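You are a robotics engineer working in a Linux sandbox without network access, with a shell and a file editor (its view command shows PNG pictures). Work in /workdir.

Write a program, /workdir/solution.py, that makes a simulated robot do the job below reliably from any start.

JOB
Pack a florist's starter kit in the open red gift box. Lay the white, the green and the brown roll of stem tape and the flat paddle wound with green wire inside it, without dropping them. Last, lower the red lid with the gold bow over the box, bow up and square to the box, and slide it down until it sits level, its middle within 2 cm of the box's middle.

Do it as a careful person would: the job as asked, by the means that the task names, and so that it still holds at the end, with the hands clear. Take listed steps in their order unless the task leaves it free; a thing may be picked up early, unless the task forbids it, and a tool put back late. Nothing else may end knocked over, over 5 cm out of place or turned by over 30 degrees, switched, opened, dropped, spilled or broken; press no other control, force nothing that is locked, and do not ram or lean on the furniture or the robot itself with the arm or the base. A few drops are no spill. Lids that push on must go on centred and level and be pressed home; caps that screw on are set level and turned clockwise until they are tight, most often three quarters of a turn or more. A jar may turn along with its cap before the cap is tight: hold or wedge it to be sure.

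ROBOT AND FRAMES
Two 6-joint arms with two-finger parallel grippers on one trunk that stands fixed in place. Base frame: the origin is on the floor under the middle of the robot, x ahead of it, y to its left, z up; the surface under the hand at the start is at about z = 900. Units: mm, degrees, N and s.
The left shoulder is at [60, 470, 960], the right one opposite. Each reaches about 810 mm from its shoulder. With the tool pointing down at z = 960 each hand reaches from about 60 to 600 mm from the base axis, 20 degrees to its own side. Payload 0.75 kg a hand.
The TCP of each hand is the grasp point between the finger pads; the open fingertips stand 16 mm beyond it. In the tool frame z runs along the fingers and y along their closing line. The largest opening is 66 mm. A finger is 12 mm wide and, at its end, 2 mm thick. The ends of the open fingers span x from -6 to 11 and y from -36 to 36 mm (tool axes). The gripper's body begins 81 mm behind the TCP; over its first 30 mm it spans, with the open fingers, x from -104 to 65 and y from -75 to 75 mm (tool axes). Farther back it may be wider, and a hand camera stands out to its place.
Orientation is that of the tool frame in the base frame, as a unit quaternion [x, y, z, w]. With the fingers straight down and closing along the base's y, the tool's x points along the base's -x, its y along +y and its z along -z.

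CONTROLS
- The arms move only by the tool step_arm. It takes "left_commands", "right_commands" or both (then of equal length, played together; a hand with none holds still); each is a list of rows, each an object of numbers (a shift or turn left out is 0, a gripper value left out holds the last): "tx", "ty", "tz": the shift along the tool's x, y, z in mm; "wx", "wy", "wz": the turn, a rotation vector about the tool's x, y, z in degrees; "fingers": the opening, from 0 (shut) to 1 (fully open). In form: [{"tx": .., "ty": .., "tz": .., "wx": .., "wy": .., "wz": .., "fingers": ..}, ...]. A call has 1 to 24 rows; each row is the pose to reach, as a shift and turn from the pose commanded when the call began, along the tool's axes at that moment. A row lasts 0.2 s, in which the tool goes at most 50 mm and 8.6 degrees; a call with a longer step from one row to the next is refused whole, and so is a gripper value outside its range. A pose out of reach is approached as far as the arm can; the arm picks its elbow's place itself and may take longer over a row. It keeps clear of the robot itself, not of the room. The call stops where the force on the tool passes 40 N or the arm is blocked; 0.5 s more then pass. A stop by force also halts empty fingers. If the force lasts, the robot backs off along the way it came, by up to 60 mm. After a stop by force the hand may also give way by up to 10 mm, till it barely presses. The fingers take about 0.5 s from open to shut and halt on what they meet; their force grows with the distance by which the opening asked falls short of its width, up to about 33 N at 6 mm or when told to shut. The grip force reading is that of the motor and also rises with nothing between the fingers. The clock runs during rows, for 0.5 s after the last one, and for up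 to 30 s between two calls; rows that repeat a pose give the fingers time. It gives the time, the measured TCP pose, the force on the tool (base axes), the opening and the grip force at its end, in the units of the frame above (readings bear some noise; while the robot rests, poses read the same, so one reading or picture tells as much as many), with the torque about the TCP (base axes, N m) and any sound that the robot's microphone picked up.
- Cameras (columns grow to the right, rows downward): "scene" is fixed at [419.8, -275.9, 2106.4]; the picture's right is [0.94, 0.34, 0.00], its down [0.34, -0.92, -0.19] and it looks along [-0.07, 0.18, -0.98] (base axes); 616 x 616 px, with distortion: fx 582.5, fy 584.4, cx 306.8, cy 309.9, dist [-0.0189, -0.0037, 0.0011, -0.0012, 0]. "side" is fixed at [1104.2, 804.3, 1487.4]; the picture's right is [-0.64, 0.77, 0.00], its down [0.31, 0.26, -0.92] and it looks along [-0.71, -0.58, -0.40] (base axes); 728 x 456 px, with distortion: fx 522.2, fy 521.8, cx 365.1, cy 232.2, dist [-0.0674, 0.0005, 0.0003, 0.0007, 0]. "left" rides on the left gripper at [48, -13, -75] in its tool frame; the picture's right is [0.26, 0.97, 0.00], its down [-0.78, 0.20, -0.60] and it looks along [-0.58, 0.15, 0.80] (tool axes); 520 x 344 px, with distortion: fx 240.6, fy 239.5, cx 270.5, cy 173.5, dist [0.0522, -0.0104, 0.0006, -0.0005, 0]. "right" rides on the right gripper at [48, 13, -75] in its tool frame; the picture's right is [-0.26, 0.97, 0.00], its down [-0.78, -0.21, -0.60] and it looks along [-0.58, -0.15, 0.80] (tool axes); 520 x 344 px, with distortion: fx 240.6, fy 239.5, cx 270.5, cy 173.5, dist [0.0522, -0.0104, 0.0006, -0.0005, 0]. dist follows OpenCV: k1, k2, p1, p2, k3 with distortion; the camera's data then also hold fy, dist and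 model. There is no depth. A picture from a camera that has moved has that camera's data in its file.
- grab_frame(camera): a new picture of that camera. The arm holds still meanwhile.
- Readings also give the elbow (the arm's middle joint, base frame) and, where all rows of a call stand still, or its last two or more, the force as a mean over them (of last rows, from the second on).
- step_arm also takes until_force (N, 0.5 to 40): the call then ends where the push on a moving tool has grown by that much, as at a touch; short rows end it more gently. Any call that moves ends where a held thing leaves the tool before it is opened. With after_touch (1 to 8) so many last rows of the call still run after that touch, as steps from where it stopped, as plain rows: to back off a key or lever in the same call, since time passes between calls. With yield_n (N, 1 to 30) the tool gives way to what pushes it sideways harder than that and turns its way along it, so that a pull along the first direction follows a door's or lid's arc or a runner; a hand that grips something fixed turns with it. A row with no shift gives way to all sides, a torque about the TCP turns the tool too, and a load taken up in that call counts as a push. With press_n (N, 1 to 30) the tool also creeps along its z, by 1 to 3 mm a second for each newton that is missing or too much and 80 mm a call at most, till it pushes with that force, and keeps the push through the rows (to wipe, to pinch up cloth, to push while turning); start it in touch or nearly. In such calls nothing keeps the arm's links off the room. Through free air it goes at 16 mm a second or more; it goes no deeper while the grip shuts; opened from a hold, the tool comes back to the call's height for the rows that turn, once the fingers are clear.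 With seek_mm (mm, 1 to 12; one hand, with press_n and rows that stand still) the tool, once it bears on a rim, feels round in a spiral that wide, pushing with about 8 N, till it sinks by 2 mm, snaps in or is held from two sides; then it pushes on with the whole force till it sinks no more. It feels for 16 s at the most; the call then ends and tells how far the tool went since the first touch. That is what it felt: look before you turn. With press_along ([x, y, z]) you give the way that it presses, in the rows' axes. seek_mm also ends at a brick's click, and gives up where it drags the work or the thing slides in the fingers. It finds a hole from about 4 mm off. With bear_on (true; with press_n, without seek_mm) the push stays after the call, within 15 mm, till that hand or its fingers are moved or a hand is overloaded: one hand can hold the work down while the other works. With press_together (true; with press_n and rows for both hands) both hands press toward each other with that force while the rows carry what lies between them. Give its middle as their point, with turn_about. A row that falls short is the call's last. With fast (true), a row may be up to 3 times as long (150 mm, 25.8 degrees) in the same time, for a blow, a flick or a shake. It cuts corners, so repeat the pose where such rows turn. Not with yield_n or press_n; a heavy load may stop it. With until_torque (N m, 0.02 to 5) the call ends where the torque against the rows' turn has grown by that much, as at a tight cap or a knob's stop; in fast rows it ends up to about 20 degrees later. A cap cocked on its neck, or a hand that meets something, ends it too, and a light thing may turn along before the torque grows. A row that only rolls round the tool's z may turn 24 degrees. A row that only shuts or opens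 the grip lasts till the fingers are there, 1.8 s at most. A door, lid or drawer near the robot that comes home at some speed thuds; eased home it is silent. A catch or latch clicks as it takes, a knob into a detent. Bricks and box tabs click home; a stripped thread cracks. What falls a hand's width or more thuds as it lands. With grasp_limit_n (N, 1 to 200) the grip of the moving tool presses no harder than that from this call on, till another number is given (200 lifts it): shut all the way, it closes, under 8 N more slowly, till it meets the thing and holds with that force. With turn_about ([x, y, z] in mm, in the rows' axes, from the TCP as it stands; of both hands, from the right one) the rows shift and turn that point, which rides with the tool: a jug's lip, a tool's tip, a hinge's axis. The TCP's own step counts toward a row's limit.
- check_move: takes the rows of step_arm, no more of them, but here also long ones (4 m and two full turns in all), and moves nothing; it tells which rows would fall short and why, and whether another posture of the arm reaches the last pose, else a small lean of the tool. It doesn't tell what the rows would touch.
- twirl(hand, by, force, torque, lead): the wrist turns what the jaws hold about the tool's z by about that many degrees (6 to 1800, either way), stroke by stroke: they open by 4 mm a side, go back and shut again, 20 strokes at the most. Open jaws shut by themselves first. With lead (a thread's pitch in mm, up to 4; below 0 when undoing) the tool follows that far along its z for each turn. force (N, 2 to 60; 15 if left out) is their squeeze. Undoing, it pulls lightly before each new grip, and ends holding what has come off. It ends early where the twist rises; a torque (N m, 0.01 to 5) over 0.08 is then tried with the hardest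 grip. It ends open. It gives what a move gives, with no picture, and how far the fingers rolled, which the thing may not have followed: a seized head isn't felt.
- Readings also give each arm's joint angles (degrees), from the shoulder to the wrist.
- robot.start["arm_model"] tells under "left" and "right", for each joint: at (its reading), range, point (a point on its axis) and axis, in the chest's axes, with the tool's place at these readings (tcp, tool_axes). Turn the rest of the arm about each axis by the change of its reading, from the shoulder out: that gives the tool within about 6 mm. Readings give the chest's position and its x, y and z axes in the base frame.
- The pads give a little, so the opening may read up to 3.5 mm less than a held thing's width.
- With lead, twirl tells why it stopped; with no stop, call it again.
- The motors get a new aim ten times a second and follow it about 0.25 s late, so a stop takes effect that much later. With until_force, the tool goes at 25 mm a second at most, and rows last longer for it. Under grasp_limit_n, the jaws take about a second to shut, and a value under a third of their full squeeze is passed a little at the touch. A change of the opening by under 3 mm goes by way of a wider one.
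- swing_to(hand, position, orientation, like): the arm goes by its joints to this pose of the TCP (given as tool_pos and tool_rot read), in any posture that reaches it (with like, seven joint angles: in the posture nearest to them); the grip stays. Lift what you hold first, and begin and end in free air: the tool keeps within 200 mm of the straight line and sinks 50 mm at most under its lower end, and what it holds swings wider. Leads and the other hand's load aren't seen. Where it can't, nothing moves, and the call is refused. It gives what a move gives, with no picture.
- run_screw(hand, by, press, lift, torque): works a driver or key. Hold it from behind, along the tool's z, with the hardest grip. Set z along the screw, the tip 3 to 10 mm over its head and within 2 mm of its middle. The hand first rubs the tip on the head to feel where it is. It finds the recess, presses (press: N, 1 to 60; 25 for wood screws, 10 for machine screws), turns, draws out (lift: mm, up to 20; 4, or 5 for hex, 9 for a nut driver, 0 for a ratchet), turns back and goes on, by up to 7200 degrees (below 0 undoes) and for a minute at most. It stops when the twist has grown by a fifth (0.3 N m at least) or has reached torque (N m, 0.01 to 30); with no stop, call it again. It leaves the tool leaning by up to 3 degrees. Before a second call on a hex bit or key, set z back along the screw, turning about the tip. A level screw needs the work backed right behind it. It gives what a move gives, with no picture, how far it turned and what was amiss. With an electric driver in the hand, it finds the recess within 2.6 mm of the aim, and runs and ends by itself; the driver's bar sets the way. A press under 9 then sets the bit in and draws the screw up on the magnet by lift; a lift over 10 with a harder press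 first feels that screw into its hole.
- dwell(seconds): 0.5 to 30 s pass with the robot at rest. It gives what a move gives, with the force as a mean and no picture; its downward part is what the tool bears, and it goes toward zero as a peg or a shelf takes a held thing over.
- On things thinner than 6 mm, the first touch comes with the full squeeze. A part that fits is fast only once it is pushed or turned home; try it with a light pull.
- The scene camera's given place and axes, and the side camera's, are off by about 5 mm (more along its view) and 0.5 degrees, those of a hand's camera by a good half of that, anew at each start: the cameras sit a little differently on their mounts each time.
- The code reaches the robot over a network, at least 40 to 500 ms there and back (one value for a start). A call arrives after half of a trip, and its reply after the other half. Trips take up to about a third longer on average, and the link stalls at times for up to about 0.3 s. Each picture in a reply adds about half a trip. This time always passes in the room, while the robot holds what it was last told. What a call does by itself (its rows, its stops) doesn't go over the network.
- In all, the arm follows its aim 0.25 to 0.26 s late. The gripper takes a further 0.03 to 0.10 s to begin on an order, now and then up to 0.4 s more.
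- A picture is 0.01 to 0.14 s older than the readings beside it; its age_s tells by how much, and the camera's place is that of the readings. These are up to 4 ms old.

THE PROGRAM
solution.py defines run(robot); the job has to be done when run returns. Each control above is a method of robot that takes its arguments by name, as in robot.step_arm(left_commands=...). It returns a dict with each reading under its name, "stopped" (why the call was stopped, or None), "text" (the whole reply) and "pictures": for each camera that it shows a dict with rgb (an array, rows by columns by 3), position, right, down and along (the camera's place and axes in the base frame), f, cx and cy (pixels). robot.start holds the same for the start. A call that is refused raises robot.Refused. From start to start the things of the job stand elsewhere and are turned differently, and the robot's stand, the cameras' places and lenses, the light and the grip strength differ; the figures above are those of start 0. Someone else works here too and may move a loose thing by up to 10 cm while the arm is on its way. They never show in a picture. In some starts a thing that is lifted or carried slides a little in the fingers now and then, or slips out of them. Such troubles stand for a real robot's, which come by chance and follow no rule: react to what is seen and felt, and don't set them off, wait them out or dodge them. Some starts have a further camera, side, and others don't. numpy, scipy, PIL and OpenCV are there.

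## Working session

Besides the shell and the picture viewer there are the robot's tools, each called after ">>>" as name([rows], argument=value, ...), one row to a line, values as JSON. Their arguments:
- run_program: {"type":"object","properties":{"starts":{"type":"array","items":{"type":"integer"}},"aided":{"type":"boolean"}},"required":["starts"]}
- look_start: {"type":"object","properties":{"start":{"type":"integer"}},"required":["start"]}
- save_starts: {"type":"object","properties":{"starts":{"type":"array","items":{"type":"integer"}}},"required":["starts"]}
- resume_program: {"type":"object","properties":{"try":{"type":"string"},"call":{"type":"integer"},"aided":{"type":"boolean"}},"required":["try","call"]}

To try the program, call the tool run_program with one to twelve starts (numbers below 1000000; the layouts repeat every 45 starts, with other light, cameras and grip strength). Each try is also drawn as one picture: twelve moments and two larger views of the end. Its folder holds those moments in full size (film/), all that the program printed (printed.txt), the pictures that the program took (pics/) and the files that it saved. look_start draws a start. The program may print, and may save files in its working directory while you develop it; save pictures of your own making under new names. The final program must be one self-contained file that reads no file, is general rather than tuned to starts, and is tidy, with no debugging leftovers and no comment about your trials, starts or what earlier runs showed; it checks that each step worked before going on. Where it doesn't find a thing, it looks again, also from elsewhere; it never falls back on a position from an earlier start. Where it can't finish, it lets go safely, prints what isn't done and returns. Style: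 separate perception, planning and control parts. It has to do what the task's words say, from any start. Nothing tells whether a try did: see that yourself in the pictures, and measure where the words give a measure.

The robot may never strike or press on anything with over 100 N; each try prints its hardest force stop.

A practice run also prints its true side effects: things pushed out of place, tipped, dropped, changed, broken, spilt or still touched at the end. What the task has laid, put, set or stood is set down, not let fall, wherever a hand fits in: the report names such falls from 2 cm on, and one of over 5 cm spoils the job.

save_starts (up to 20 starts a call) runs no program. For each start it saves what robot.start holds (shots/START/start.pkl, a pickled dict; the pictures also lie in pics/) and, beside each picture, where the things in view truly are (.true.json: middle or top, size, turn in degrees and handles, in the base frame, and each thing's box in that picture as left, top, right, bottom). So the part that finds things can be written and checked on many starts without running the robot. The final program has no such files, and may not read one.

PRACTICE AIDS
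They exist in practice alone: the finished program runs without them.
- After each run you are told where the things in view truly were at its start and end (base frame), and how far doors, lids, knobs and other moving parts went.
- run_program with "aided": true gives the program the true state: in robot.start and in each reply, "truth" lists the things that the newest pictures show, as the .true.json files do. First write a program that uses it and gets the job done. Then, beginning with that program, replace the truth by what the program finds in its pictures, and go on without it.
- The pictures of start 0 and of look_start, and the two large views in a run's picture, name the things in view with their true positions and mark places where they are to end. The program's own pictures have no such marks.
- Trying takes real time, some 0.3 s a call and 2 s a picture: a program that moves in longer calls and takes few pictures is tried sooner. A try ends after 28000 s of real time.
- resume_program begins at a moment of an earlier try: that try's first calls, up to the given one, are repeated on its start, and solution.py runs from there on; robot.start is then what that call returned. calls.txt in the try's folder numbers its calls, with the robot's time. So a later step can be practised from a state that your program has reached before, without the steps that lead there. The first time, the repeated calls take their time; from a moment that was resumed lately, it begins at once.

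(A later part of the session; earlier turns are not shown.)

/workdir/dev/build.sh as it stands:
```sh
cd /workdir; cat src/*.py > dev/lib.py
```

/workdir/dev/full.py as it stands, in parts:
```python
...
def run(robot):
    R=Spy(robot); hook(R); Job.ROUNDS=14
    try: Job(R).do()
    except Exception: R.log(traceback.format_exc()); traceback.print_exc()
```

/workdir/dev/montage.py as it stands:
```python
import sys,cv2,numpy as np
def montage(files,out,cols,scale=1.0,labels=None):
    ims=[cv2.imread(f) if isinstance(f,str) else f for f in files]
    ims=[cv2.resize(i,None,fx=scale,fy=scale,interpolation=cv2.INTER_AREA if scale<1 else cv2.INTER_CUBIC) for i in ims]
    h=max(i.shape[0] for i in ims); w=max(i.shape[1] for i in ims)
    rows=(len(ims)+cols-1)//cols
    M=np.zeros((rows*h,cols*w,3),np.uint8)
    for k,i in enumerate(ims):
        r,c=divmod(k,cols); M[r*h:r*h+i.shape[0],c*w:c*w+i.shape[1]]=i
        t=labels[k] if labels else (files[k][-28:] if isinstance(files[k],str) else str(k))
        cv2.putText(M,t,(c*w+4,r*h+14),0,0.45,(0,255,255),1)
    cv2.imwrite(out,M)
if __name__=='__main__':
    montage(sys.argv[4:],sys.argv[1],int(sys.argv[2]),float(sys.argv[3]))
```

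```bash
cd /workdir; cat src/5_locate.py src/6_world.py
```

```text
def edge_field(tones):
    """Strength and direction of the edges in a picture, as two maps (the angle is doubled)."""
    tones = cv2.GaussianBlur(np.float32(tones), (0, 0), 1.0)
    gx, gy = np.gradient(tones, axis=(0, 1))
    power = (gx ** 2 + gy ** 2).sum(axis=-1) + 0.02 ** 2
    return [np.nan_to_num(part.sum(axis=-1) / power) for part in (gx ** 2 - gy ** 2, 2 * gx * gy)]


def correlate(image, kernel):
    return cv2.filter2D(np.float32(image), -1, np.float32(kernel), borderType=cv2.BORDER_CONSTANT)


class TopView:
    """A picture redrawn as seen from straight above."""

    CELL = 3.0
    CORNER = np.array([160.0, -640.0])
    SHAPE = (270, 427)

    def __init__(self, picture):
        self.picture = picture
        self.cells = self.CORNER + self.CELL * np.moveaxis(np.indices(self.SHAPE), 0, -1)
        middle = self.at_height(TABLE_Z)[40:200, 85:340]
        self.cast_of_light = np.nanmedian(middle, axis=(0, 1)) - TONES[0]

    def at_height(self, z):
        pixels = self.picture.project(np.dstack([self.cells, np.full(self.SHAPE, z)]))
        return np.where(self.picture.holds(pixels, 0)[..., None], lookup(self.picture.tone, pixels), np.nan)

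    def resemblance(self, tones, material):
        width = 0.085 + 0.25 * length(TONES[material] - TONES[0])
        misfit = (tones - self.cast_of_light - TONES[material]) / (1.4, 1, 1) / width
        return np.nan_to_num(1 / (1 + (misfit ** 2).sum(axis=-1)))

    def stencil(self, solids, yaw):
        """The material in each cell of a shape seen from above."""
        half = int(max(length(c[:2]) for solid in solids for c in solid.corners) / self.CELL) + 4
        stencil = np.zeros((2 * half + 1,) * 2, np.uint8)
        for solid in sorted(solids, key=lambda solid: solid.corners[:, 2].max()):
            corners = Pose.level(0, 0, 0, yaw).apply(solid.corners)[:, 1::-1] / self.CELL + half
            cv2.fillConvexPoly(stencil, cv2.convexHull(np.int32(16 * corners)),
                               MATERIALS.index(solid.material), shift=4)
        return stencil

    def likely_poses(self, solids, yaws, count=4):
        """The poses on the table at which a shape's colours and edges suit the picture best, with scores."""
        tones = self.at_height(TABLE_Z + np.median([solid.corners[:, 2].max() for solid in solids]))
        edges, scores = edge_field(tones), []
        colours = {m: self.resemblance(tones, m) for m in {MATERIALS.index(s.material) for s in solids}}
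        for yaw in yaws:
            stencil = self.stencil(solids, yaw)
            parts = {m: (stencil == m) / np.sqrt((stencil == m).sum() + 1) for m in colours}
            colour = sum(correlate(colours[m], part) for m, part in parts.items()) / sum(parts.values()).sum()
            due = edge_field(TONES[stencil])
            edge = sum(map(correlate, edges, due)) / np.hypot(*due).sum()
            scores.append(colour * np.maximum(edge, 0))
        best = np.max(scores, axis=0)
        peaks = best * (best == cv2.dilate(best, np.ones((11, 11))))
        spots = zip(*np.unravel_index(np.argsort(-peaks, axis=None)[:count], self.SHAPE))
        turns = np.argmax(scores, axis=0)
        return [(best[spot], Pose.level(*self.cells[spot], TABLE_Z, yaws[turns[spot]])) for spot in spots]

    def bare_table(self):
        """Cells of the table's colour, also where shaded or reddened by the light from the box."""
        misfit = self.at_height(TABLE_Z) - self.cast_of_light - TONES[0]
        misfit[..., 1] -= np.clip(misfit[..., 1], 0, 0.2)
        bare = np.uint8(((misfit / (0.43, 0.085, 0.085)) ** 2).sum(axis=-1) < 1)
        return cv2.morphologyEx(cv2.medianBlur(bare, 5), cv2.MORPH_OPEN, np.ones((5, 5))) > 0

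    def hidden_by(self, bodies):
        eye, hidden = self.picture.camera.world.p, np.zeros(self.SHAPE, np.uint8)
        for body in bodies:
            sights = body.corners() - eye
            shadow = eye + sights * (TABLE_Z - eye[2]) / sights[:, 2:]
            cells = (shadow[:, :2] - self.CORNER) / self.CELL
            cv2.fillConvexPoly(hidden, cv2.convexHull(np.int32(cells[:, ::-1].round())), 1)
        return cv2.dilate(hidden, np.ones((7, 7))) > 0


class Table:
    """Where the table ends, and where things stand on it that aren't part of the job."""

    CLUTTER_HEIGHT = 85.0

    def __init__(self, view, bodies):
        bare = view.bare_table()
        _, labels, stats, _ = cv2.connectedComponentsWithStats(np.uint8(bare))
        largest = np.uint8(labels == 1 + stats[1:, cv2.CC_STAT_AREA].argmax())
        top = cv2.fillConvexPoly(np.zeros_like(largest), cv2.convexHull(cv2.findNonZero(largest)), 1)
        clutter = np.uint8((top > 0) & ~bare & ~view.hidden_by(bodies))
        clutter = cv2.morphologyEx(clutter, cv2.MORPH_OPEN, np.ones((6, 6)))
        self.to_clutter, self.to_edge = (TopView.CELL * cv2.distanceTransform(mask, cv2.DIST_L2, 5)
                                         for mask in (1 - clutter, top))

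    @staticmethod
    def cells(points):
        cells = np.rint((points[..., :2] - TopView.CORNER) / TopView.CELL)
        return tuple(np.moveaxis(np.clip(cells, 0, np.array(TopView.SHAPE) - 1).astype(int), -1, 0))

    def gap(self, points):
        return np.maximum(self.to_clutter[self.cells(points)], points[..., 2] - TABLE_Z - self.CLUTTER_HEIGHT)

    def inside(self, points):
        return self.to_edge[self.cells(points)]


class Thing(Frame):
    """A thing of the job; period is the turn after which it looks the same (0: any)."""

    def __init__(self, name, solids, period):
        super().__init__(Pose(), solids=solids)
        self.name, self.period, self.found = name, period, False
        flat = self.corners() * (1, 1, 0)
        edge = dotted(flat[ConvexHull(flat[:, :2]).vertices], 10)
        self.foot = np.concatenate([edge * scale for scale in (1, 0.8, 0.55)])

    def yaws(self, step):
        return np.arange(0, self.period, step) if self.period else np.zeros(1)

    def loose(self, shift, angle):
        """The doubt of a thing that may have slid and turned on what it rests on."""
        return doubt((shift, shift, 0), (0, 0, angle if self.period else 0))


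class World:
    """Where the things are. The scene camera sets the frame, and the hands are calibrated to it.

    A held thing rides on the hand, and one that is where the job wants it rides on the box."""

    NEAR, FAR = (6, 4, 3, 3), (10, 6, 4, 3, 3)
    CLEAR_SHARE, LEAST_SHARE = 0.7, 0.45
    ASKEW = doubt(4, 8)

    def __init__(self, robot, arms):
        self.robot, self.arms = robot, arms
        self.box, self.lid = Thing("box", box_shape(), 90), Thing("lid", lid_shape(), 180)
        self.paddle = Thing("paddle", paddle_shape(), 180)
        self.kit = [Thing(c + " roll", roll_shape(c), 0) for c in ("white", "green", "brown")] + [self.paddle]
        self.things = [self.box, self.lid] + self.kit
        self.table = None
        pictures = robot.start["pictures"]
        self.scene_camera = Frame(Picture.given_pose(pictures["scene"]))
        for arm in arms:
            arm.camera = Frame(arm.reading.inverse() @ Picture.given_pose(pictures[arm.side]), arm.hand)

    def picture(self, arm=None):
        name, camera = (arm.side, arm.camera) if arm else ("scene", self.scene_camera)
        return Picture(self.robot.grab_frame(camera=name)["pictures"][name], camera)

    def known(self):
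        return [thing for thing in self.things if thing.found]

    def apart_from(self, thing):
        return [other for other in self.known() if not other.rides_on(thing)]

    def bodies(self):
        """All that may hide something."""
        return self.known() + [part for arm in self.arms for part in [arm.hand] + arm.fingers + arm.links]

    def in_place(self, thing):
        """Whether a thing lies in the box under its rim, or the lid sits on it level, square and down."""
        if thing is self.box or not self.box.found:
            return False
        if thing is self.lid:
            seat = self.box.world.inverse() @ thing.world
            return (length(seat.p[:2]) < 20 and abs(wrap(seat.yaw, 90)) < 10 and seat.tilt < 3.5
                    and seat.p[2] < BOX_HEIGHT - LID_DEPTH + 7)
        corners = self.box.world.local(thing.corners())
        return np.abs(corners[:, :2]).max() < BOX_INNER_HALF + 8 and corners[:, 2].max() < BOX_HEIGHT

    def register(self, thing):
        thing.attach(self.box if self.in_place(thing) else None)

    def rested(self, thing, pose, eye):
        """The pose slid up the line of sight till the thing is clear of the table and the others."""
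        sight = (eye - pose.p) / (eye - pose.p)[2]
        lowest = max(TABLE_Z - pose.apply(thing.foot)[:, 2].min(), 0)
        shifts = (lowest + np.arange(0, 100, 0.5))[:, None] * sight
        points = pose.apply(0.8 * thing.foot) + shifts[:, None] + 0.1 * UP
        blocked = np.zeros(len(shifts), bool)
        for other in self.apart_from(thing):
            blocked |= (other.gap(points) < 0).any(axis=1)
        return pose.shifted(shifts[blocked.argmin()])

    def guesses(self, thing, view, askew):
        """Poses in which the thing may lie, each with its doubt and a score; askew: also leaning ones."""
        eye, level = view.picture.camera.world.p, thing.loose(5, 8)
        for score, pose in view.likely_poses(thing.solids, thing.yaws(10)):
            taken = any(length((other.world.p - pose.p)[:2]) < 20 for other in self.apart_from(thing)
                        if other is not self.box and not other.parent)
            if taken or score < (0.1 if askew else 0.33):
                continue
            yield self.rested(thing, pose, eye), level, score
            if askew and thing is not self.box:
                for axis, tilt in itertools.product(direction(np.arange(0, 360, 45)), (22, 45)):
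                    leaning = pose.nudged(np.r_[0, 0, 0, axis * tilt])
                    yield self.rested(thing, leaning, eye), level + self.ASKEW, score - 0.08

    def find(self, thing, view, askew):
        """Looks for a thing all over a picture."""
        parent, pose, yaw = thing.parent, thing.pose, thing.world.yaw
        thing.parent, thing.found, best, most = None, True, None, 0.85
        for thing.pose, spread, score in self.guesses(thing, view, askew):
            fit = Fitter([view.picture], [thing], self.bodies(), {thing: spread}).refine(self.NEAR)
            if fit.due[thing] >= 20 and score + fit.share() > most:
                best, most = fit, score + fit.share()
        if best is None:
            thing.parent, thing.pose, thing.found = parent, pose, False
            return
        best.adopt()
        if thing is self.box:
            thing.pose = Pose.level(*thing.pose.p[:2], TABLE_Z, yaw + wrap(thing.pose.yaw - yaw, thing.period))
        self.register(thing)

    def find_missing(self, view):
        for askew, thing in itertools.product((False, True), self.things):
            if not thing.found:
                self.find(thing, view, askew)

    def still_there(self, thing, picture):
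        """Whether a thing shows about where it is known to be, or is hidden there."""
        group = [other for other in self.known() if other.rides_on(thing)]
        fit = Fitter([picture], group, self.bodies(), {thing: thing.loose(4, 4)}).refine(self.NEAR)
        if fit.share() > 0.65 and not thing.parent:
            fit.adopt()
        return fit.share() > 0.65 or sum(fit.due.values()) < 40

    def survey(self):
        """Checks on all things in a picture of the scene camera, and looks for the missing ones."""
        picture = self.picture()
        view, packed = TopView(picture), [thing for thing in self.known() if thing.parent is self.box]
        for thing in self.known():
            thing.found = self.still_there(thing, picture)
        self.find_missing(view)
        for thing in packed:
            thing.found |= thing is not self.lid
        if self.table is None and self.known():
            doubts = {thing: thing.loose(30, 10) for thing in self.known()}
            doubts[self.scene_camera] = doubt((5, 5, 9), 0.5)
            Fitter([picture], self.known(), self.bodies(), doubts).refine(self.NEAR).adopt()
        self.table = Table(view, self.bodies())

    def check_camera(self, arm, picture):
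        """Fits the camera's place on the hand to the fingers."""
        fit = Fitter([picture], arm.fingers, self.bodies(), {arm.camera: arm.camera_doubt}).search(14, self.FAR)
        if fit.share() > self.LEAST_SHARE:
            fit.adopt()
            arm.camera_doubt = fit.doubt[arm.camera] + doubt(0.1, 0.02)

    def look(self, arm, doubts, with_scene=False):
        """Fits the hand, and the things in doubt, to a picture from the hand; more widely if need be."""
        pictures = [self.picture(arm)] + ([self.picture()] if with_scene else [])
        if not any(thing.parent is arm.hand for thing in self.things):
            self.check_camera(arm, pictures[0])
        hand = {arm.hand: arm.calibration.doubt(arm.reading)}
        wide = {thing: 9 * spread + self.ASKEW * (thing is not self.box) for thing, spread in doubts.items()}
        fitter = Fitter(pictures, self.known(), self.bodies(), {**hand, **doubts})
        fit = fitter.refine(self.FAR)
        if min(fit.share(), fit.share(*doubts)) < self.CLEAR_SHARE:
            fit = fitter.search(16, self.FAR)
        if fit.share(*doubts) < self.CLEAR_SHARE:
            fitter = Fitter(pictures, self.known(), self.bodies(), {**hand, **wide})
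            other = fitter.search(44, (16,) + self.FAR, list(doubts)[:1])
            if other.share(*doubts) > max(fit.share(*doubts) + 0.12, 0.6):
                fit = other
        if fit.share(*doubts) > self.LEAST_SHARE:
            fit.adopt()
            arm.learn(fit.doubt[arm.hand])
        return fit
```

```bash
cd /workdir; cat src/7_planning.py
```

```text
# ======================================================================================
# Planning: which arm takes a thing, how, and where it sets it down
# ======================================================================================

STRETCH_LIMIT = 587.0
EMPTY_TRAVEL_Z = 1080.0
CARRY_Z = TABLE_Z + BOX_HEIGHT + 32


def tool_pose(point, facing, lean):
    """The fingers close across the facing, and lean from straight down toward it."""
    return Pose(point, turn(facing * UP) @ turn((0, 180 - lean, 0)))


def fingertips_at(point, facing, lean, beyond=0.0):
    return tool_pose(point, facing, lean) @ Pose((-3, 0, beyond - FINGER_REACH))


def raised(arm, pose, height):
    """The pose higher up, and leaning outward as much more as the arm needs to reach it."""
    pose = pose.shifted(height * UP)
    axis = direction(arm.outward(pose.p) - 90)
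    for _ in range(6):
        excess = arm.stretch(pose) - STRETCH_LIMIT
        if excess < 0.2:
            break
        pose = pose.nudged(np.r_[0, 0, 0, axis * min(excess / 3, 12)])
    return pose


def lookouts(arm, point):
    """Poses from which the hand's camera sees a point on the table, the best one first."""
    shoulder = arm.linkage.shoulder
    distance = np.clip(length((point - shoulder)[:2]) - 150, 270, 490)
    for aside in (0, 14, -14):
        facing = arm.outward(point) + aside
        yield tool_pose(shoulder + direction(facing) * distance + 120 * UP, facing - 2 * aside, 0)


def hooked(level, shoulder, tilt, depth, out):
    """The lid near its level pose on the rim: its corner toward the shoulder tilted down and put
    depth below the rim and out from the box's corner."""
    corners = direction(level.yaw + np.arange(45, 360, 90))
    toward = corners[np.argmax(corners @ (shoulder - level.p))]
    pivot = Pose(level.p + toward * LID_HALF * np.sqrt(2))
    moved = pivot.nudged(np.r_[toward * out - UP * depth, np.cross(UP, toward) * tilt])
    return moved @ pivot.inverse() @ level


def hand_points(opening):
    """Points on the edges of the fingers and of the underside of the gripper."""
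    lines = []
    for side, (tip, middle, root) in itertools.product((-1, 1), ((-2, -19, -27), (8.5, 20, 24))):
        edge = [(tip, 0.5, FINGER_REACH), (middle, 24, -40), (root, 29, -52), (root, 29, -80),
                (root, 3, -80), (root, 3, -50)]
        lines.append((np.array(edge) + (0, opening / 2, 0)) * (1, side, 1))
    for (x0, x1), y, z in (((-22, 34), 77, -80), ((-104, -22), 25, -80), ((34, 65), 32, -72)):
        lines.append(np.array([(x0, -y, z), (x1, -y, z), (x1, y, z), (x0, y, z)], float))
    return np.concatenate([dotted(line, 9) for line in lines])


class Handling:
    """The ways to pinch a thing (hand poses in its axes), its width in them and the opening round it."""

    def __init__(self, points, leans, cost_of_lean, width, opening, facing=0.0, ground=0.0):
        ways = list(itertools.product(points, leans))
        self.grips = Pose.array([fingertips_at(point, facing, lean, self.depth(point[2] - ground, lean))
                                 for point, lean in ways])
        self.costs = np.array([cost_of_lean * lean + 0.03 * abs(point[0]) for point, lean in ways])
        self.width, self.opening = width, opening

    @staticmethod
    def depth(height, lean):
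        """How far the fingertips may pass a point at that height and just stay clear of the ground."""
        return (height - 2.5 - 5.3 * np.sin(np.radians(lean))) / np.cos(np.radians(lean))


ROLL_HANDLING = Handling([(0, y, 8) for y in both(21.5)], (0, 6, 12, 17, 22, 27, 32), 0.08, 21.7, 39)
PADDLE_HANDLING = Handling([(x, 0, 9) for x in (0, -20)], (0, 10, 18, 25, 32, 39), 0.05, 49.3, 64)
LID_HANDLING = Handling([(0, 0, 42)], (0, 10, 18, 25, 31, 37, 43, 49, 55), 0.05, 15.3, 42, 3, LID_HEIGHT)


def handling_of(thing):
    return {"lid": LID_HANDLING, "paddle": PADDLE_HANDLING}.get(thing.name, ROLL_HANDLING)


@dataclass
class Leg:
    """One carry or pull: the arm, the thing's pose to start from, the hand on it, and the pose to end in."""
    arm: ArmModel
    start: Pose
    grip: Pose
    end: Pose
    final: bool
    merit: float


def best_of(legs):
    return max((leg for leg in legs if leg.merit > -np.inf), key=lambda leg: leg.merit, default=None)


def joined(first, second):
    """The merit of two steps together: mostly that of the worse one."""
    return 0.85 * np.minimum(first, second) + 0.15 * np.maximum(first, second)


class Planner:
    """Rates hand poses at a thing by the room and reach that they leave, in mm; under ROOM is too tight."""

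    ROOM, AMPLE = 2.0, 9.0

    def __init__(self, world, thing, opening):
        self.world, self.thing = world, thing
        self.others = world.apart_from(thing)
        self.hand_points = hand_points(opening)

    def room(self, points, ground):
        gaps = [other.gap(points, ground + 1.5) for other in self.others] + [self.world.table.gap(points)]
        return np.min(gaps, axis=0).min(axis=-1)

    def room_on_table(self, poses):
        return self.room(poses.apply(self.thing.foot) + 6 * UP, TABLE_Z)

    def rate(self, arm, poses, grips):
        """The merit of each of the thing's poses (rows) with each grip (columns) for an arm."""
        hands, middle = poses[:, None] @ grips, poses.p.mean(axis=0)
        sample = raised(arm, tool_pose(middle, arm.outward(middle), 0), 0)
        readings = hands.shifted(arm.linkage.wrist(arm.reading_for(sample)) - arm.linkage.wrist(sample))
        joints, spare = arm.linkage.joints(readings), STRETCH_LIMIT - arm.linkage.stretch(readings)
        roll, bend, facing = np.abs(np.moveaxis(joints[..., 3:], -1, 0))
        possible = (spare > 0) & (spare < 340) & (roll < 95) & (bend > 18) & (bend < 118) & (facing < 112)
        merit = np.where(possible, np.minimum(self.ROOM + 0.15 * spare, self.AMPLE), -np.inf)
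        for ground in np.unique(poses.p[:, 2].round()):
            chosen = possible & (poses.p[:, 2].round() == ground)[:, None]
            if chosen.any():
                room = self.room(hands[chosen].apply(self.hand_points), ground)
                merit[chosen] = np.minimum(merit[chosen], room)
        return np.where(merit >= self.ROOM, merit - 0.008 * facing, -np.inf)

    def allows(self, arm, pose, grip):
        return self.rate(arm, Pose.array([pose]), Pose.array([grip])).max() > -np.inf


class CarryPlanner(Planner):
    """Plans how a thing gets into or onto the box, if need be by way of a spot on the table."""

    RELAY_COST = 2.5
    YAWS = np.arange(0, 360, 15.0)

    def __init__(self, world, thing, attempt=0):
        """Each further attempt at a thing is less keen on detours and more on other grips."""
        ways = handling_of(thing)
        super().__init__(world, thing, ways.opening)
        self.grips, self.relay_cost = ways.grips, self.RELAY_COST * (1 + attempt)
        self.costs = ways.costs + np.random.default_rng(attempt).random(len(ways.costs)) * np.clip(attempt - 2, 0, 4)
        self.goals = self.lid_goals() if thing is world.lid else self.packing_goals()

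    def alike(self, pose):
        """The poses in which the thing would lie just as in this one."""
        yaws = np.arange(0, 360, self.thing.period) if self.thing.period else self.YAWS
        return [pose @ Pose.level(0, 0, 0, yaw) for yaw in yaws]

    def lid_goals(self):
        """The lid square on the box, as high as where it has to be level, with the most that it may merit."""
        return [(self.world.box.world @ Pose.level(0, 0, BOX_HEIGHT, yaw), self.AMPLE) for yaw in range(0, 360, 90)]

    def packing_goals(self):
        """Poses in the box, on its floor or on what lies there, with the most that each may merit."""
        box, goals = self.world.box, []
        packed = [other for other in self.others if other.parent is box]
        spots = [spot for spot in itertools.product(range(-42, 43, 7), repeat=2) if packed or length(spot) < 26]
        for spot, yaw in itertools.product(spots + [other.pose.p[:2] for other in packed], self.thing.yaws(15)):
            pose, footing = self.lowered(box.world @ Pose.level(*spot, BOX_FLOOR, yaw), packed)
            merit = min(0.45 * footing - 4, box.gap(pose.apply(self.thing.foot) + UP, pose.p[2] + 1.5).min())
            if merit >= self.ROOM and pose.p[2] + PADDLE_HEIGHT < TABLE_Z + BOX_HEIGHT - 3:
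                goals += [(goal, merit - 0.08 * max(length(spot) - 12, 0)) for goal in self.alike(pose)]
        return goals

    def lowered(self, pose, packed):
        """The pose come to rest on what is under it, and how far it is from tipping off."""
        points = pose.apply(self.thing.foot)
        heights, bearing = np.full(len(points), pose.p[2]), np.ones(len(points), bool)
        for other in sorted(packed, key=lambda other: other.corners()[:, 2].max()):
            top = other.corners()[:, 2].max()
            gaps = other.gap(points * (1, 1, 0) + (top - 6) * UP)
            heights[gaps < 4], bearing[gaps < 4] = top, gaps[gaps < 4] < 1
        levers = (points - pose.p)[bearing & (heights > heights.max() - 1)]
        footing = (levers @ direction(self.YAWS).T).max(axis=0).min() if len(levers) else 0
        return pose.shifted((heights.max() - pose.p[2]) * UP), footing

    def table_spots(self):
        """Spots between the arms, each as poses turned all round, with the most that these may merit."""
        radius = np.linalg.norm(self.thing.foot, axis=1).max()
        spots = np.array([(x, y, TABLE_Z) for x in range(290, 640, 35) for y in range(-315, 316, 35)], float)
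        for spot in spots[self.world.table.inside(spots) > 0.7 * radius + 25]:
            poses = Pose.array([Pose.level(*spot, yaw) for yaw in self.YAWS])
            room = self.room_on_table(poses) - 4
            if room.max() >= self.ROOM:
                yield poses, np.where(room >= self.ROOM, room, -np.inf)

    def merits_at(self, arm, poses, limits):
        return np.minimum(self.rate(arm, poses, self.grips), np.array(limits)[:, None])

    def goal_merits(self):
        """For each arm that reaches a goal, the merit of each goal with each grip."""
        if not self.goals:
            return {}
        poses, limits = zip(*self.goals)
        merits = {arm: self.merits_at(arm, Pose.array(poses), limits) for arm in self.world.arms}
        return {arm: merit for arm, merit in merits.items() if merit.max() > -np.inf}

    def next_leg(self, ending):
        """The best leg to a goal with these merits, or to a spot from where a goal can be reached."""
        starts = Pose.array(self.alike(self.thing.world))
        taking = {arm: self.rate(arm, starts, self.grips) for arm in self.world.arms}

        def best_leg(arm, ends, merits, final):
            merits = joined(taking[arm].max(axis=0), merits) - self.costs - self.relay_cost * (not final)
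            end, grip = np.unravel_index(merits.argmax(), merits.shape)
            return Leg(arm, starts[taking[arm][:, grip].argmax()], self.grips[grip], ends[end], final, merits.max())

        legs = [best_leg(arm, [pose for pose, _ in self.goals], ending[arm], True) for arm in ending]
        takers = [arm for arm in taking if taking[arm].max() > -np.inf]
        if takers and max(leg.merit for leg in legs) < self.AMPLE - self.relay_cost - 1.5:
            for poses, room in self.table_spots():
                onward = np.max([joined(ending[arm].max(axis=0), self.rate(arm, poses, self.grips)) - self.costs
                                 for arm in ending], axis=(0, 2))
                onward = np.tile(onward.reshape(len(starts.p), -1).max(axis=0), len(starts.p))
                limits = np.minimum(onward, room)
                if limits.max() - self.relay_cost > max(leg.merit for leg in legs):
                    legs += [best_leg(arm, poses, self.merits_at(arm, poses, limits), False) for arm in takers]
        return best_of(legs)


class PullPlanner(Planner):
    """Plans how the shut fingertips slide a thing nearer that can't be reached or gripped where it is."""

    def __init__(self, world, thing):
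        super().__init__(world, thing, 0)

    def touch(self, toward):
        """Where the fingertips go, in the thing's axes: inside the box's wall, or pressed on any other."""
        if self.thing is self.world.box:
            return toward * (BOX_INNER_HALF / np.abs(toward).max() - 20) + (BOX_HEIGHT - 14) * UP
        out, top = {"lid": (62, LID_HEIGHT), "paddle": (0, PADDLE_HEIGHT)}.get(self.thing.name, (0, ROLL_HEIGHT))
        return toward * out + (top - 8) * UP

    def next_leg(self):
        start, legs = self.thing.world, []
        is_box = self.thing is self.world.box
        distances, leans = ((30, 44), (0, 10, 20)) if is_box else ((40, 70, 100, 130), (0, 15, 30, 40, 50))
        for arm, aside, distance in itertools.product(self.world.arms, range(-75, 76, 15), distances):
            outward = arm.outward(start.p)
            toward = -direction(outward + aside)
            way = Pose.array(start.way_to(start.shifted(toward * distance), 12))
            room = min(self.room_on_table(way).min() - 4, self.world.table.inside(way.p[-1]) - 70)
            if room < self.ROOM:
                continue
            touch = start.apply(self.touch(toward @ start.R))
            grips = start.inverse() @ Pose.array([fingertips_at(touch, outward, lean) for lean in leans])
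            merits = self.rate(arm, Pose.array([start, way[0], way[-1]]), grips).min(axis=0)
            merits = np.minimum(merits, room) - 0.03 * np.array(leans)
            gain = distance * np.cos(np.radians(aside)) - length(start.p - arm.linkage.shoulder)
            legs.append(Leg(arm, start, grips[merits.argmax()], way[-1], False, merits.max() + 0.06 * gain))
        return best_of(legs)
```

```bash
cd /workdir; cat src/8_control.py src/9_job.py
```

```text
# ======================================================================================
# Control: moves of one arm. All poses are those of the true hand.
# ======================================================================================

class Trouble(Exception):
    """A step didn't go as it should."""


class Arm(ArmModel):
    """Friction holds each joint back, the shoulder the more the farther it reaches, so commands lead."""

    LEADS = np.array([[-0.13, -0.37, -0.92, -0.11, -0.38, -0.15],     # while the angle falls
                      [0.14, 0.52, 0.10, 0.14, 0.15, 0.12]])          # while it rises
    SHOULDER_LEADS_PER_MM = (-0.0044, -0.0015)
    STILL = 0.1
    ROWS, ROW_SHIFT, ROW_TURN = 24, 48.0, 8.3
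    ROW_KEYS = ("tx", "ty", "tz", "wx", "wy", "wz")

    def __init__(self, robot, side):
        super().__init__(robot.start, side)
        self.robot = robot
        self.command = self.reading
        self.parked = False

    def call(self, control, command, **arguments):
        """Runs one of the robot's controls, and raises Trouble where the arm doesn't get to the command."""
        self.parked = False
        try:
            reply = control(**arguments)
        except self.robot.Refused as refusal:
            raise Trouble(f"a move of the {self.side} arm was refused: {refusal}") from refusal
        self.read(reply)
        self.command = command
        if reply["stopped"] or "out of reach" in reply["text"]:
            self.command = self.reading
            raise Trouble(f"the {self.side} arm stopped short: {reply['stopped'] or 'out of reach'}")

    def send(self, commands, opening=None):
        """Plays the commanded poses as rows."""
        steps = [self.command.inverse() @ command for command in commands]
        grip = {} if opening is None else {"fingers": min(opening / FULL_OPENING, 1.0)}
        rows = [dict(zip(self.ROW_KEYS, np.r_[step.p, turn_vector(step.R)].tolist()), **grip) for step in steps]
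        self.call(self.robot.step_arm, commands[-1], **{self.side + "_commands": rows})

    def lead(self, reading, rising):
        lever = length((reading.p - 100 * reading.R[:, 2] - self.linkage.shoulder)[:2])
        lead = np.choose(rising.astype(int), self.LEADS)
        lead[1] += lever * self.SHOULDER_LEADS_PER_MM[int(rising[1])]
        return lead

    def follow(self, poses, opening=None):
        """Takes the hand through the poses, a row each."""
        commands, joints = [self.command], self.joints
        lead = wrap(self.linkage.joints(self.command) - joints)
        for pose in poses:
            reading = self.reading_for(pose)
            if self.linkage.stretch(reading) > STRETCH_LIMIT + 10:
                raise Trouble(f"the way is out of the {self.side} arm's reach")
            aim = self.linkage.joints(reading)
            moving = np.abs(aim - joints) > self.STILL
            lead = np.where(moving, self.lead(reading, aim > joints), lead)
            joints = np.where(moving, aim, joints)
            commands += commands[-1].way_to(self.linkage.chain(aim + lead)[0], self.ROW_SHIFT, self.ROW_TURN)
        for first in range(1, len(commands), self.ROWS):
            self.send(commands[first:first + self.ROWS], opening)

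    def move(self, goal, pace):
        """Straight to the goal, by about pace a row. Gives the shift that is still missing."""
        self.follow(self.hand.pose.way_to(goal, pace))
        return goal.p - self.hand.pose.p

    def rise(self, height):
        self.move(raised(self, self.hand.pose, height), 8)

    def set_opening(self, opening):
        self.send([self.command] * 2, opening)

    def travel(self, goal, height=EMPTY_TRAVEL_Z, opening=None):
        """Up to the height, across by the joints, and down to the goal."""
        ends = [raised(self, pose, max(height - pose.p[2], 0)) for pose in (self.hand.pose, goal)]
        first, last = (self.linkage.joints(pose) for pose in ends)
        sweep = np.abs(last - first)
        count = int(max(sweep[:2].max() / 3, sweep.max() / 6)) + 1
        across = [self.linkage.chain(first + (last - first) * (k + 1) / count)[0] for k in range(count)]
        across = [pose.shifted(UP * max(height - pose.p[2], 0)) for pose in across]
        self.follow(self.hand.pose.way_to(ends[0], 20) + ends[:1] + across + ends[1].way_to(goal, 20), opening)

    def park(self):
        """Out of the way. The last swing names the pose outright, so the command is known afterwards."""
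        if self.parked:
            return
        home = tool_pose(self.linkage.shoulder + (220, 0, 200), 0, 0)
        self.travel(home)
        self.call(self.robot.swing_to, home, hand=self.side, position=home.p.tolist(),
                  orientation=Rotation.from_matrix(home.R).as_quat().tolist(), like=self.joint_readings)
        self.parked = True


# ======================================================================================
# The job: each round begins with empty hands out of the way and a fresh look at the table
# ======================================================================================

class Job:
    ROUNDS, ATTEMPTS = 50, 14
    PRESS = 2.5
    HOOK_TILT, HOOK_DEPTH, HOOK_CLEAR, HOOK_PUSH = 7.0, 8.0, 8.0, 6.0

    def __init__(self, robot):
        self.arms = [Arm(robot, side) for side in ("left", "right")]
        self.world = World(robot, self.arms)
        self.calibrated = set()
        self.attempts = Counter()
        self.box_pulled = False

    # ---------------------------------------------------------------- looking

    def expect(self, arm, doubts, **options):
        """Looks from the hand, and raises Trouble if a thing isn't about where it should be."""
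        before = {thing: thing.pose.p for thing in doubts}
        fit = self.world.look(arm, doubts, **options)
        for thing in doubts:
            missing = fit.due[thing] >= 40 and fit.share(thing) < 0.35
            if missing or (thing.parent is not arm.hand and length(thing.pose.p - before[thing]) > 10):
                raise Trouble(f"the {thing.name} isn't where it was expected")

    def calibrate(self, arm):
        """Looks at the box from the hand, to learn where the hand truly is."""
        for pose in lookouts(arm, self.world.box.pose.p):
            arm.travel(pose, opening=40)
            if self.world.look(arm, {}).share() > 0.6:
                self.calibrated.add(arm)
                break
        arm.park()

    def search(self, thing):
        """Looks for a thing from the hands: in the box, and then all over the table."""
        spots = [np.array([520.0, y, TABLE_Z]) for y in (0, 280, -280)]
        for spot in ([self.world.box.pose.p] if self.world.box.found else []) + spots:
            for arm in (arm for arm in self.arms if length(spot - arm.linkage.shoulder) < 780):
                arm.travel(next(lookouts(arm, spot)), opening=FULL_OPENING)
                self.world.look(arm, {})
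                self.world.find_missing(TopView(self.world.picture(arm)))
                arm.park()
                if thing.found:
                    return
        raise Trouble(f"the {thing.name} can't be found")

    def check_hold(self, thing, leg, **options):
        """Measures how the thing lies in the fingers. Tells whether it is still as it was taken."""
        if leg.arm.opening < 3:
            raise Trouble(f"the {thing.name} has left the fingers")
        self.expect(leg.arm, {thing: doubt(2, 2.5), self.world.box: self.world.box.loose(0.8, 0.5)}, **options)
        slide = leg.grip.inverse().step_to(thing.pose)
        return length(slide[:3]) < 6 and length(slide[3:]) < 8

    # ---------------------------------------------------------------- handling

    def approach(self, thing, leg, opening):
        """Brings the fingers down to the thing, looking on the way. Gives the shift that is missing."""
        arm = leg.arm
        thing.parent, thing.pose = None, leg.start
        arm.travel(raised(arm, thing.pose @ leg.grip, 70), opening=opening)
        for height, pace in ((30, 10), (14, 6), (0, 4)):
            self.expect(arm, {thing: thing.loose(3, 3)})
            miss = arm.move(raised(arm, thing.pose @ leg.grip, height), pace)
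        return miss

    def take(self, thing, leg):
        arm, ways = leg.arm, handling_of(thing)
        miss = self.approach(thing, leg, ways.opening)
        leg.start = thing.pose
        if length(miss) > 7:
            raise Trouble(f"the fingers don't get down at the {thing.name}")
        if length(miss) > 3:
            arm.move((thing.pose @ leg.grip).shifted(miss), 4)
        arm.set_opening(0)
        if abs(arm.opening - ways.width) > 4:
            arm.set_opening(ways.opening)
            raise Trouble(f"the fingers missed the {thing.name}")
        thing.attach(arm.hand)
        arm.rise(25)
        if not self.check_hold(thing, leg):
            raise Trouble(f"the {thing.name} has slid in the fingers")

    def confirm_leg(self, thing, leg, end, **options):
        """Raises Trouble if the thing has slid so that the hand can't set it down at the end."""
        planner = Planner(self.world, thing, handling_of(thing).opening)
        if not (self.check_hold(thing, leg, **options) or planner.allows(leg.arm, end.world, thing.pose.inverse())):
            raise Trouble(f"the {thing.name} has slid in the fingers")

    def let_go(self, arm, thing, pose):
        arm.set_opening(handling_of(thing).opening)
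        thing.parent, thing.pose = None, pose
        self.world.register(thing)
        arm.rise(45)

    def lay(self, thing, leg):
        """Carries the thing over and sets it down, in the box or on the table."""
        arm, end = leg.arm, Frame(leg.end)
        end.attach(self.world.box if leg.final else None)
        above = raised(arm, end.world @ thing.pose.inverse(), CARRY_Z - end.world.p[2])
        arm.travel(above, above.p[2])
        self.confirm_leg(thing, leg, end)
        for height, pace in ((14, 8), (-self.PRESS, 4)):
            if length(arm.move(raised(arm, end.world @ thing.pose.inverse(), height), pace)) > 13:
                raise Trouble(f"the {thing.name} doesn't get down")
        self.let_go(arm, thing, end.world)
        self.expect(arm, {thing: thing.loose(3, 3)})
        self.world.register(thing)

    def close(self, lid, leg):
        """Hooks one corner of the lid over the box's, which squares the two, and slides it down."""
        arm, box, rim = leg.arm, self.world.box, Frame(leg.end)
        rim.attach(box)
        tilt, depth, clear, push = self.HOOK_TILT, self.HOOK_DEPTH, self.HOOK_CLEAR, self.HOOK_PUSH

        def hand_for(*stage):
            return hooked(rim.world, arm.linkage.shoulder, *stage) @ lid.pose.inverse()

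        above = raised(arm, hand_for(tilt, 0, clear), 32)
        arm.travel(above, above.p[2] - 8)
        self.confirm_leg(lid, leg, rim, with_scene=True)
        arm.move(raised(arm, hand_for(tilt, 0, clear), 8), 6)
        self.confirm_leg(lid, leg, rim, with_scene=True)
        for stage in ((tilt, depth, clear), (tilt, depth, -push), (0, depth + 4, -push - 2),
                      (0, depth + 8, 0), (0, LID_DEPTH + self.PRESS, 0)):
            arm.move(hand_for(*stage), 3)
        self.world.look(arm, {lid: doubt(2, 3), box: box.loose(4, 2)}, with_scene=True)
        if not self.world.in_place(lid):
            raise Trouble("the lid didn't go down")
        box.pose = Pose.level(*lid.world.p[:2], TABLE_Z, box.pose.yaw + wrap(lid.world.yaw - box.pose.yaw, 90))
        self.let_go(arm, lid, rim.world.shifted(-LID_DEPTH * UP))
        self.expect(arm, {lid: doubt((1, 1, 5), (2, 2, 1)), box: box.loose(3, 1)}, with_scene=True)
        self.world.register(lid)

    def put_back(self, thing, leg):
        """Sets a thing that is still in the fingers down where it was taken from."""
        arm, home = leg.arm, leg.start @ leg.grip
        with suppress(Trouble):
            arm.set_opening(0)
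            if arm.opening >= 3 and length((arm.hand.pose.p - home.p)[:2]) > 15:
                above = raised(arm, home, max(CARRY_Z - leg.start.p[2], 20))
                arm.travel(above, above.p[2])
        if length((arm.hand.pose.p - home.p)[:2]) > 15:
            home = arm.hand.pose.shifted((TABLE_Z - thing.corners()[:, 2].min()) * UP)
        with suppress(Trouble):
            for height in np.arange(-self.PRESS, arm.hand.pose.p[2] - home.p[2], 15)[::-1]:
                if arm.opening < 3 or arm.move(raised(arm, home, height), 5)[2] < -9:
                    break
        thing.parent, thing.found = None, False
        arm.set_opening(handling_of(thing).opening)

    def carry(self, thing, leg):
        try:
            self.take(thing, leg)
            (self.close if thing is self.world.lid and leg.final else self.lay)(thing, leg)
        except Trouble:
            if thing.parent is leg.arm.hand:
                self.put_back(thing, leg)
            thing.attach(None)
            raise

    def pull(self, thing):
        leg = PullPlanner(self.world, thing).next_leg()
        if leg is None:
            raise Trouble(f"the {thing.name} is out of reach")
        self.approach(thing, leg, 0)
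        thing.found = False
        leg.arm.move(thing.pose.shifted(leg.end.p - leg.start.p) @ leg.grip, 6)
        leg.arm.rise(45)

    # ---------------------------------------------------------------- the course of the job

    def undone(self):
        world = self.world
        return [thing for thing in world.kit + [world.lid] if not (thing.found and thing.parent is world.box)]

    def get_ready(self):
        for arm in self.arms:
            arm.park()
        self.world.survey()

    def advance(self, thing):
        """Takes the thing one leg nearer to its place."""
        world = self.world
        if not world.box.found:
            self.search(world.box)
        for arm in self.arms:
            if arm not in self.calibrated:
                self.calibrate(arm)
        if not thing.found:
            return self.search(thing)
        planner = CarryPlanner(world, thing, self.attempts[thing] - 1)
        ending = planner.goal_merits()
        if ending:
            leg = planner.next_leg(ending)
            return self.carry(thing, leg) if leg else self.pull(thing)
        if self.box_pulled:
            raise Trouble(f"there is no place within reach for the {thing.name}")
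        self.pull(world.box)
        self.box_pulled = True

    def do(self):
        for _ in range(self.ROUNDS):
            try:
                self.get_ready()
                thing = next(iter(self.undone()), None)
                self.attempts[thing] += 1
                if thing is None or self.attempts[thing] > self.ATTEMPTS:
                    break
                self.advance(thing)
            except Trouble as trouble:
                print(f"Setback: {trouble}.")
        for arm in self.arms:
            with suppress(Trouble):
                arm.park()
        left = ", ".join(thing.name for thing in self.undone())
        print(f"Not done. Not in place: {left}." if left else "The kit is in the box and the lid is on.")


def run(robot):
    Job(robot).do()
```

```bash
cd /workdir; cat dev/probe.py dev/util.py dev/sub.py dev/stats.py; ls dev shots; nproc; free -g
```

```text
"""dev only: wraps the robot to keep truth, logs to a file, saves annotated pictures"""
from util import *
import lib, os, time, traceback
class Spy:
    def __init__(s,robot):
        s.r=robot; s.start=robot.start; s.Refused=robot.Refused; s.truth=robot.start.get('truth'); s.n=0; s.frames=[]; s.last=robot.start; s.out=open('log.txt','w')
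    def __getattr__(s,k):
        f=getattr(s.r,k)
        def g(**kw):
            r=f(**kw); s.n+=1
            if r.get('truth'): s.truth=r['truth']
            if k!='grab_frame': s.last=r
            else: s.frames.append({'pictures':r['pictures']})
            if r.get('stopped'): s.log('STOPPED',r['stopped'][:260])
            for key in r:
                if 'sound' in key or 'heard' in key: s.log('SOUND',key,r[key])
            return r
        return g
    def log(s,*a): print(f'[{s.n}]',*a,file=s.out,flush=True)
    def true(s,name,near=None):
        if not s.truth: return ''
        T=s.truth['things'] if isinstance(s.truth,dict) else s.truth
        key={'box':'gift box','lid':'box lid','paddle':'paddle'}.get(name,'stem')
        c=[t for t in T or [] if 'centre' in t and t['name'].startswith(key)]
        if not c: return 'T?'
        t=min(c,key=lambda t:length(np.array(t['centre'])-near)) if near is not None else c[0]
        return "T(%.0f %.0f z%.0f-%.0f y%.0f t%.0f)"%(*t['centre'][:2],*t['foot_top_z'],t['yaw'],t['tilt'])
def fmt(P): return '(%.1f %.1f %.1f y%.1f t%.1f)'%(*P.p,P.yaw,P.tilt)
def v(a): return '['+' '.join('%.1f'%x for x in a)+']'
def fitstr(fit): return ' '.join(f'{getattr(b,"name","f").split()[0]}:{int(fit.matched[b])}/{int(fit.due[b])}' for b in fit.due if fit.due[b])+f' c{fit.cost:.0f}'
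def wrapm(cls,name,after=None,before=None):
    f=getattr(cls,name)
    def g(self,*a,**k):
        b=before(self,*a,**k) if before else None
        r=f(self,*a,**k)
        if after: after(self,r,b,*a,**k)
        return r
    setattr(cls,name,g)
def snap(spy,w,tag='',pic=None,arm='same'):
    pic=pic or w.lastpic; arm=w.lastarm if arm=='same' else arm
    im=draw(pic,w.known()+(arm.fingers if arm else []),w.bodies(),1.5); os.makedirs('an',exist_ok=True)
    cv2.imwrite(f'an/{spy.n:03d}_{tag}.jpg',im)
def hook(R):
    log=R.log
    def pic(w,r,b,arm=None): w.lastpic,w.lastarm=r,arm; w.pics=(getattr(w,'pics',[])+[(r,arm)])[-2:]
    wrapm(World,'picture',pic)
    def look(w,fit,b,arm,doubts,**k):
        log('look',fitstr(fit),'dh',v(b[0].step_to(arm.hand.pose)),*[f'{t.name.split()[0]} d{v(p.step_to(t.pose))} {fmt(t.world)} {R.true(t.name,t.world.p)}' for t,p in b[1].items()])
        for p,a in w.pics[-2 if k.get('with_scene') else -1:]: snap(R,w,'look' if a else 'scene',p,a)
    def state(w,*a):
        keep=w.robot,w.table,getattr(w,'pics',[]),getattr(w,'lastpic',None); w.robot=w.table=w.lastpic=None; w.pics=[]
        for x in w.arms: x.robot=None
        b=pickle.dumps((w,)+a)
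        w.robot,w.table,w.pics,w.lastpic=keep
        for x in w.arms: x.robot=keep[0]
        R.frames=[]; return b
    def store(kind,b):
        os.makedirs('st',exist_ok=True); pickle.dump((b,R.frames,R.truth),open(f'st/{R.n:03d}_{kind}.pkl','wb'))
    wrapm(World,'look',look,lambda w,arm,doubts,**k:(arm.hand.pose,{t:t.pose for t in doubts}))
    wrapm(World,'look',lambda w,r,b,*a,**k:store('look',b),lambda w,arm,doubts,**k:state(w,arm,doubts,k))
    wrapm(World,'survey',lambda w,r,b,*a,**k:store('survey',b),lambda w,*a:state(w,*a))
    def survey(w,r,b,*a):
        log('survey',*[f"{t.name.split()[0]}{fmt(t.world) if t.found else ' LOST'}{R.true(t.name,t.world.p)}" for t in w.things if not t.found or not b[t][1] or length(b[t][0].p-t.world.p)>2.5]); snap(R,w,'survey')
    wrapm(World,'survey',survey,lambda w,*a:{t:(t.world,t.found) for t in w.things})
    def leg(p,l,b,*a,**k):
        log('=== PLAN' if type(p) is CarryPlanner else '=== PULL',p.thing.name,l and f'{l.arm.side} lean {180-l.grip.tilt:.0f} final {l.final} merit {l.merit:.1f} end {fmt(l.end)} stretch {l.arm.stretch(l.start@l.grip):.0f} {l.arm.stretch(l.end@l.grip):.0f}','%.0fs'%(time.time()-b))
    for c in(CarryPlanner,PullPlanner): wrapm(c,'next_leg',leg,lambda *a,**k:time.time())
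    wrapm(Arm,'move',lambda a,r,b,goal,*x,**k: log('  miss',v(a.hand.pose.step_to(goal)),'F',v(a.force),'w',a.opening))
    wrapm(Arm,'set_opening',lambda a,r,b,o: log('  opening',o,a.opening))
    wrapm(Trouble,'__init__',lambda e,r,b,m: log('TROUBLE',m[:150]))
    def pr(*a): log('PRINT',*a); print(*a)
    lib.print=pr
    lagof=lambda a: wrap(a.linkage.joints(a.command)-a.joints)
    lagf=open('lag.txt','w')
    def sent(a,r,b,commands,*x,**k):
        seq=[b[1]]+list(commands); J=[a.linkage.joints(c) for c in seq[-3:]]
        print(json.dumps(dict(n=R.n,side=a.side,before=list(b[0]),after=list(a.joints),lag=list(lagof(a)),lag0=list(b[2]),last=list(J[-1]-J[-2]),rows=len(commands),w=a.opening,F=list(a.force))),file=lagf,flush=True)
    wrapm(Arm,'send',sent,lambda a,*x,**k:(a.joints,a.command,lagof(a)))
import sys,json,pickle; sys.path.insert(0,'/workdir/dev')
from lib import *
from montage import montage
np.set_printoptions(precision=2,suppress=True,linewidth=170)
def NFrame(*a,name='',**k):
    f=Frame(*a,**k); f.name=name; return f
def truth_bodies(things,lid_yaw=0):
    out={}; cols=['white','green','brown']
    for t in things:
        if 'centre' not in t: continue
        p=Pose.level(t['centre'][0],t['centre'][1],t['foot_top_z'][0],t['yaw']); n=t['name']
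        if n=='stem tape': c=cols.pop(0); out[c]=NFrame(p,solids=roll_shape(c),name=c)
        elif n=='gift box': out['box']=NFrame(p,solids=box_shape(),name='box')
        elif n=='box lid': out['lid']=NFrame(p@Pose.level(0,0,0,lid_yaw),solids=lid_shape(),name='lid')
        elif n.startswith('paddle'): out['paddle']=NFrame(p,solids=paddle_shape(),name='paddle')
    return out
def shot(s):
    return pickle.load(open(f'/workdir/shots/{s}/start.pkl','rb')), json.load(open(f'/workdir/shots/{s}/pics/000_scene.true.json'))['things']
def draw(pic,tracked,bodies,z=2,crop=None):
    im=cv2.resize(pic.rgb[...,::-1].astype(np.uint8),None,fx=z,fy=z,interpolation=cv2.INTER_CUBIC)
    o=Outline(pic,list(tracked),list(bodies))
    if len(o.points):
        off,w=o.search(3)
        for p,f,k in zip(o.pixels,off,w):
            c=(255,255,0) if k>0.3 and abs(f)<1.5 else (255,0,255)
            cv2.circle(im,tuple(np.round(((p+0.5)*z-0.5)*8).astype(int)),6,c,-1,cv2.LINE_AA,3)
        if crop:
            c=(o.pixels.min(0)+o.pixels.max(0))/2*z; x,y=np.maximum(c-np.array(crop)/2,0).astype(int); im=im[y:y+crop[1],x:x+crop[0]]
    return im
def rpose(r,h): return Pose(r[h+'_tool_pos'],Rotation.from_quat(r[h+'_tool_rot']).as_matrix())
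def handframes(r,h,data,mount=None):
    hand=Frame(rpose(r,h),name='hand'); w=r[h+'_gripper_width']
    cam=Frame(mount or hand.pose.inverse()@Picture.given_pose(data),hand,name='cam')
    F=[Frame(Pose((0,s*w/2,0)),hand,finger_shape(s),name=f'f{s}') for s in (-1,1)]
    return hand,cam,F
def sub(f,a,b):
    f='/workdir/src/'+f if '/' not in f else f
    s=open(f).read(); assert s.count(a)==1,(f,a,s.count(a)); open(f,'w').write(s.replace(a,b))
import re,sys,glob,numpy as np
rows=[]
for d in sys.argv[1:]:
    L=open(d+'/log.txt').read().split('\n'); g=[];p=[]
    for i,l in enumerate(L):
        m=re.match(r'\[(\d+)\]\s+opening (\d+) ([\d.]+)',l)
        if m and 'miss' in L[i-1]:
            v=[float(x) for x in re.search(r'miss \[(.*?)\]',L[i-1])[1].split()]
            (g if m[2]=='0' else p).append('%.0f/%.0f'%(np.hypot(*v[:2]),v[2])+(':'+m[3] if m[2]=='0' else ''))
    low=[]
    for l in L:
        if ' look ' in l:
            sh={k:(int(a),int(b)) for k,a,b in re.findall(r'(\w+):(\d+)/(\d+)',l)}
            for k in re.findall(r'(\w+) d\[',l):
                if k in sh and sh[k][1]>=25 and sh[k][0]/sh[k][1]<0.62: low.append(l.split()[0]+k+':%d/%d'%sh[k])
    print(d,'\n  grasp',*g,'\n  place',*p,'\n  low',*low)
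dev:
__pycache__
build.sh
cams.pkl
crop.py
dims.py
exp.py
full.py
lag.pkl
lib.py
list.py
montage.py
probe.py
src_v1
stats.py
sub.py
t1.py
t10.py
t11.py
t12.py
t13.py
t14.py
t15.py
t16.py
t17.py
t2.py
t3.py
t4.py
t5.py
t6.py
t7.py
t8.py
t9.py
tri.py
tri2.py
util.py

shots:
0
1
10
11
12
13
14
15
16
17
18
19
2
20
21
22
23
24
25
26
27
28
29
3
4
5
6
7
8
9
2
               total        used        free      shared  buff/cache   available
Mem:               3           0           3           0           0           3
Swap:              0           0           0
```

```bash
cd /workdir; sed -i 's/Job.ROUNDS=14/Job.ROUNDS=24/' solution.py dev/full.py; sh dev/build.sh; cd dev; python -c "import probe; print('ok')"; cat ../solution.py
```

```text
ok
import sys; sys.path.insert(0,'/workdir/dev')
from probe import *
def run(robot):
    R=Spy(robot); hook(R); Job.ROUNDS=24
    try: Job(R).do()
    except Exception: R.log(traceback.format_exc()); traceback.print_exc()
```

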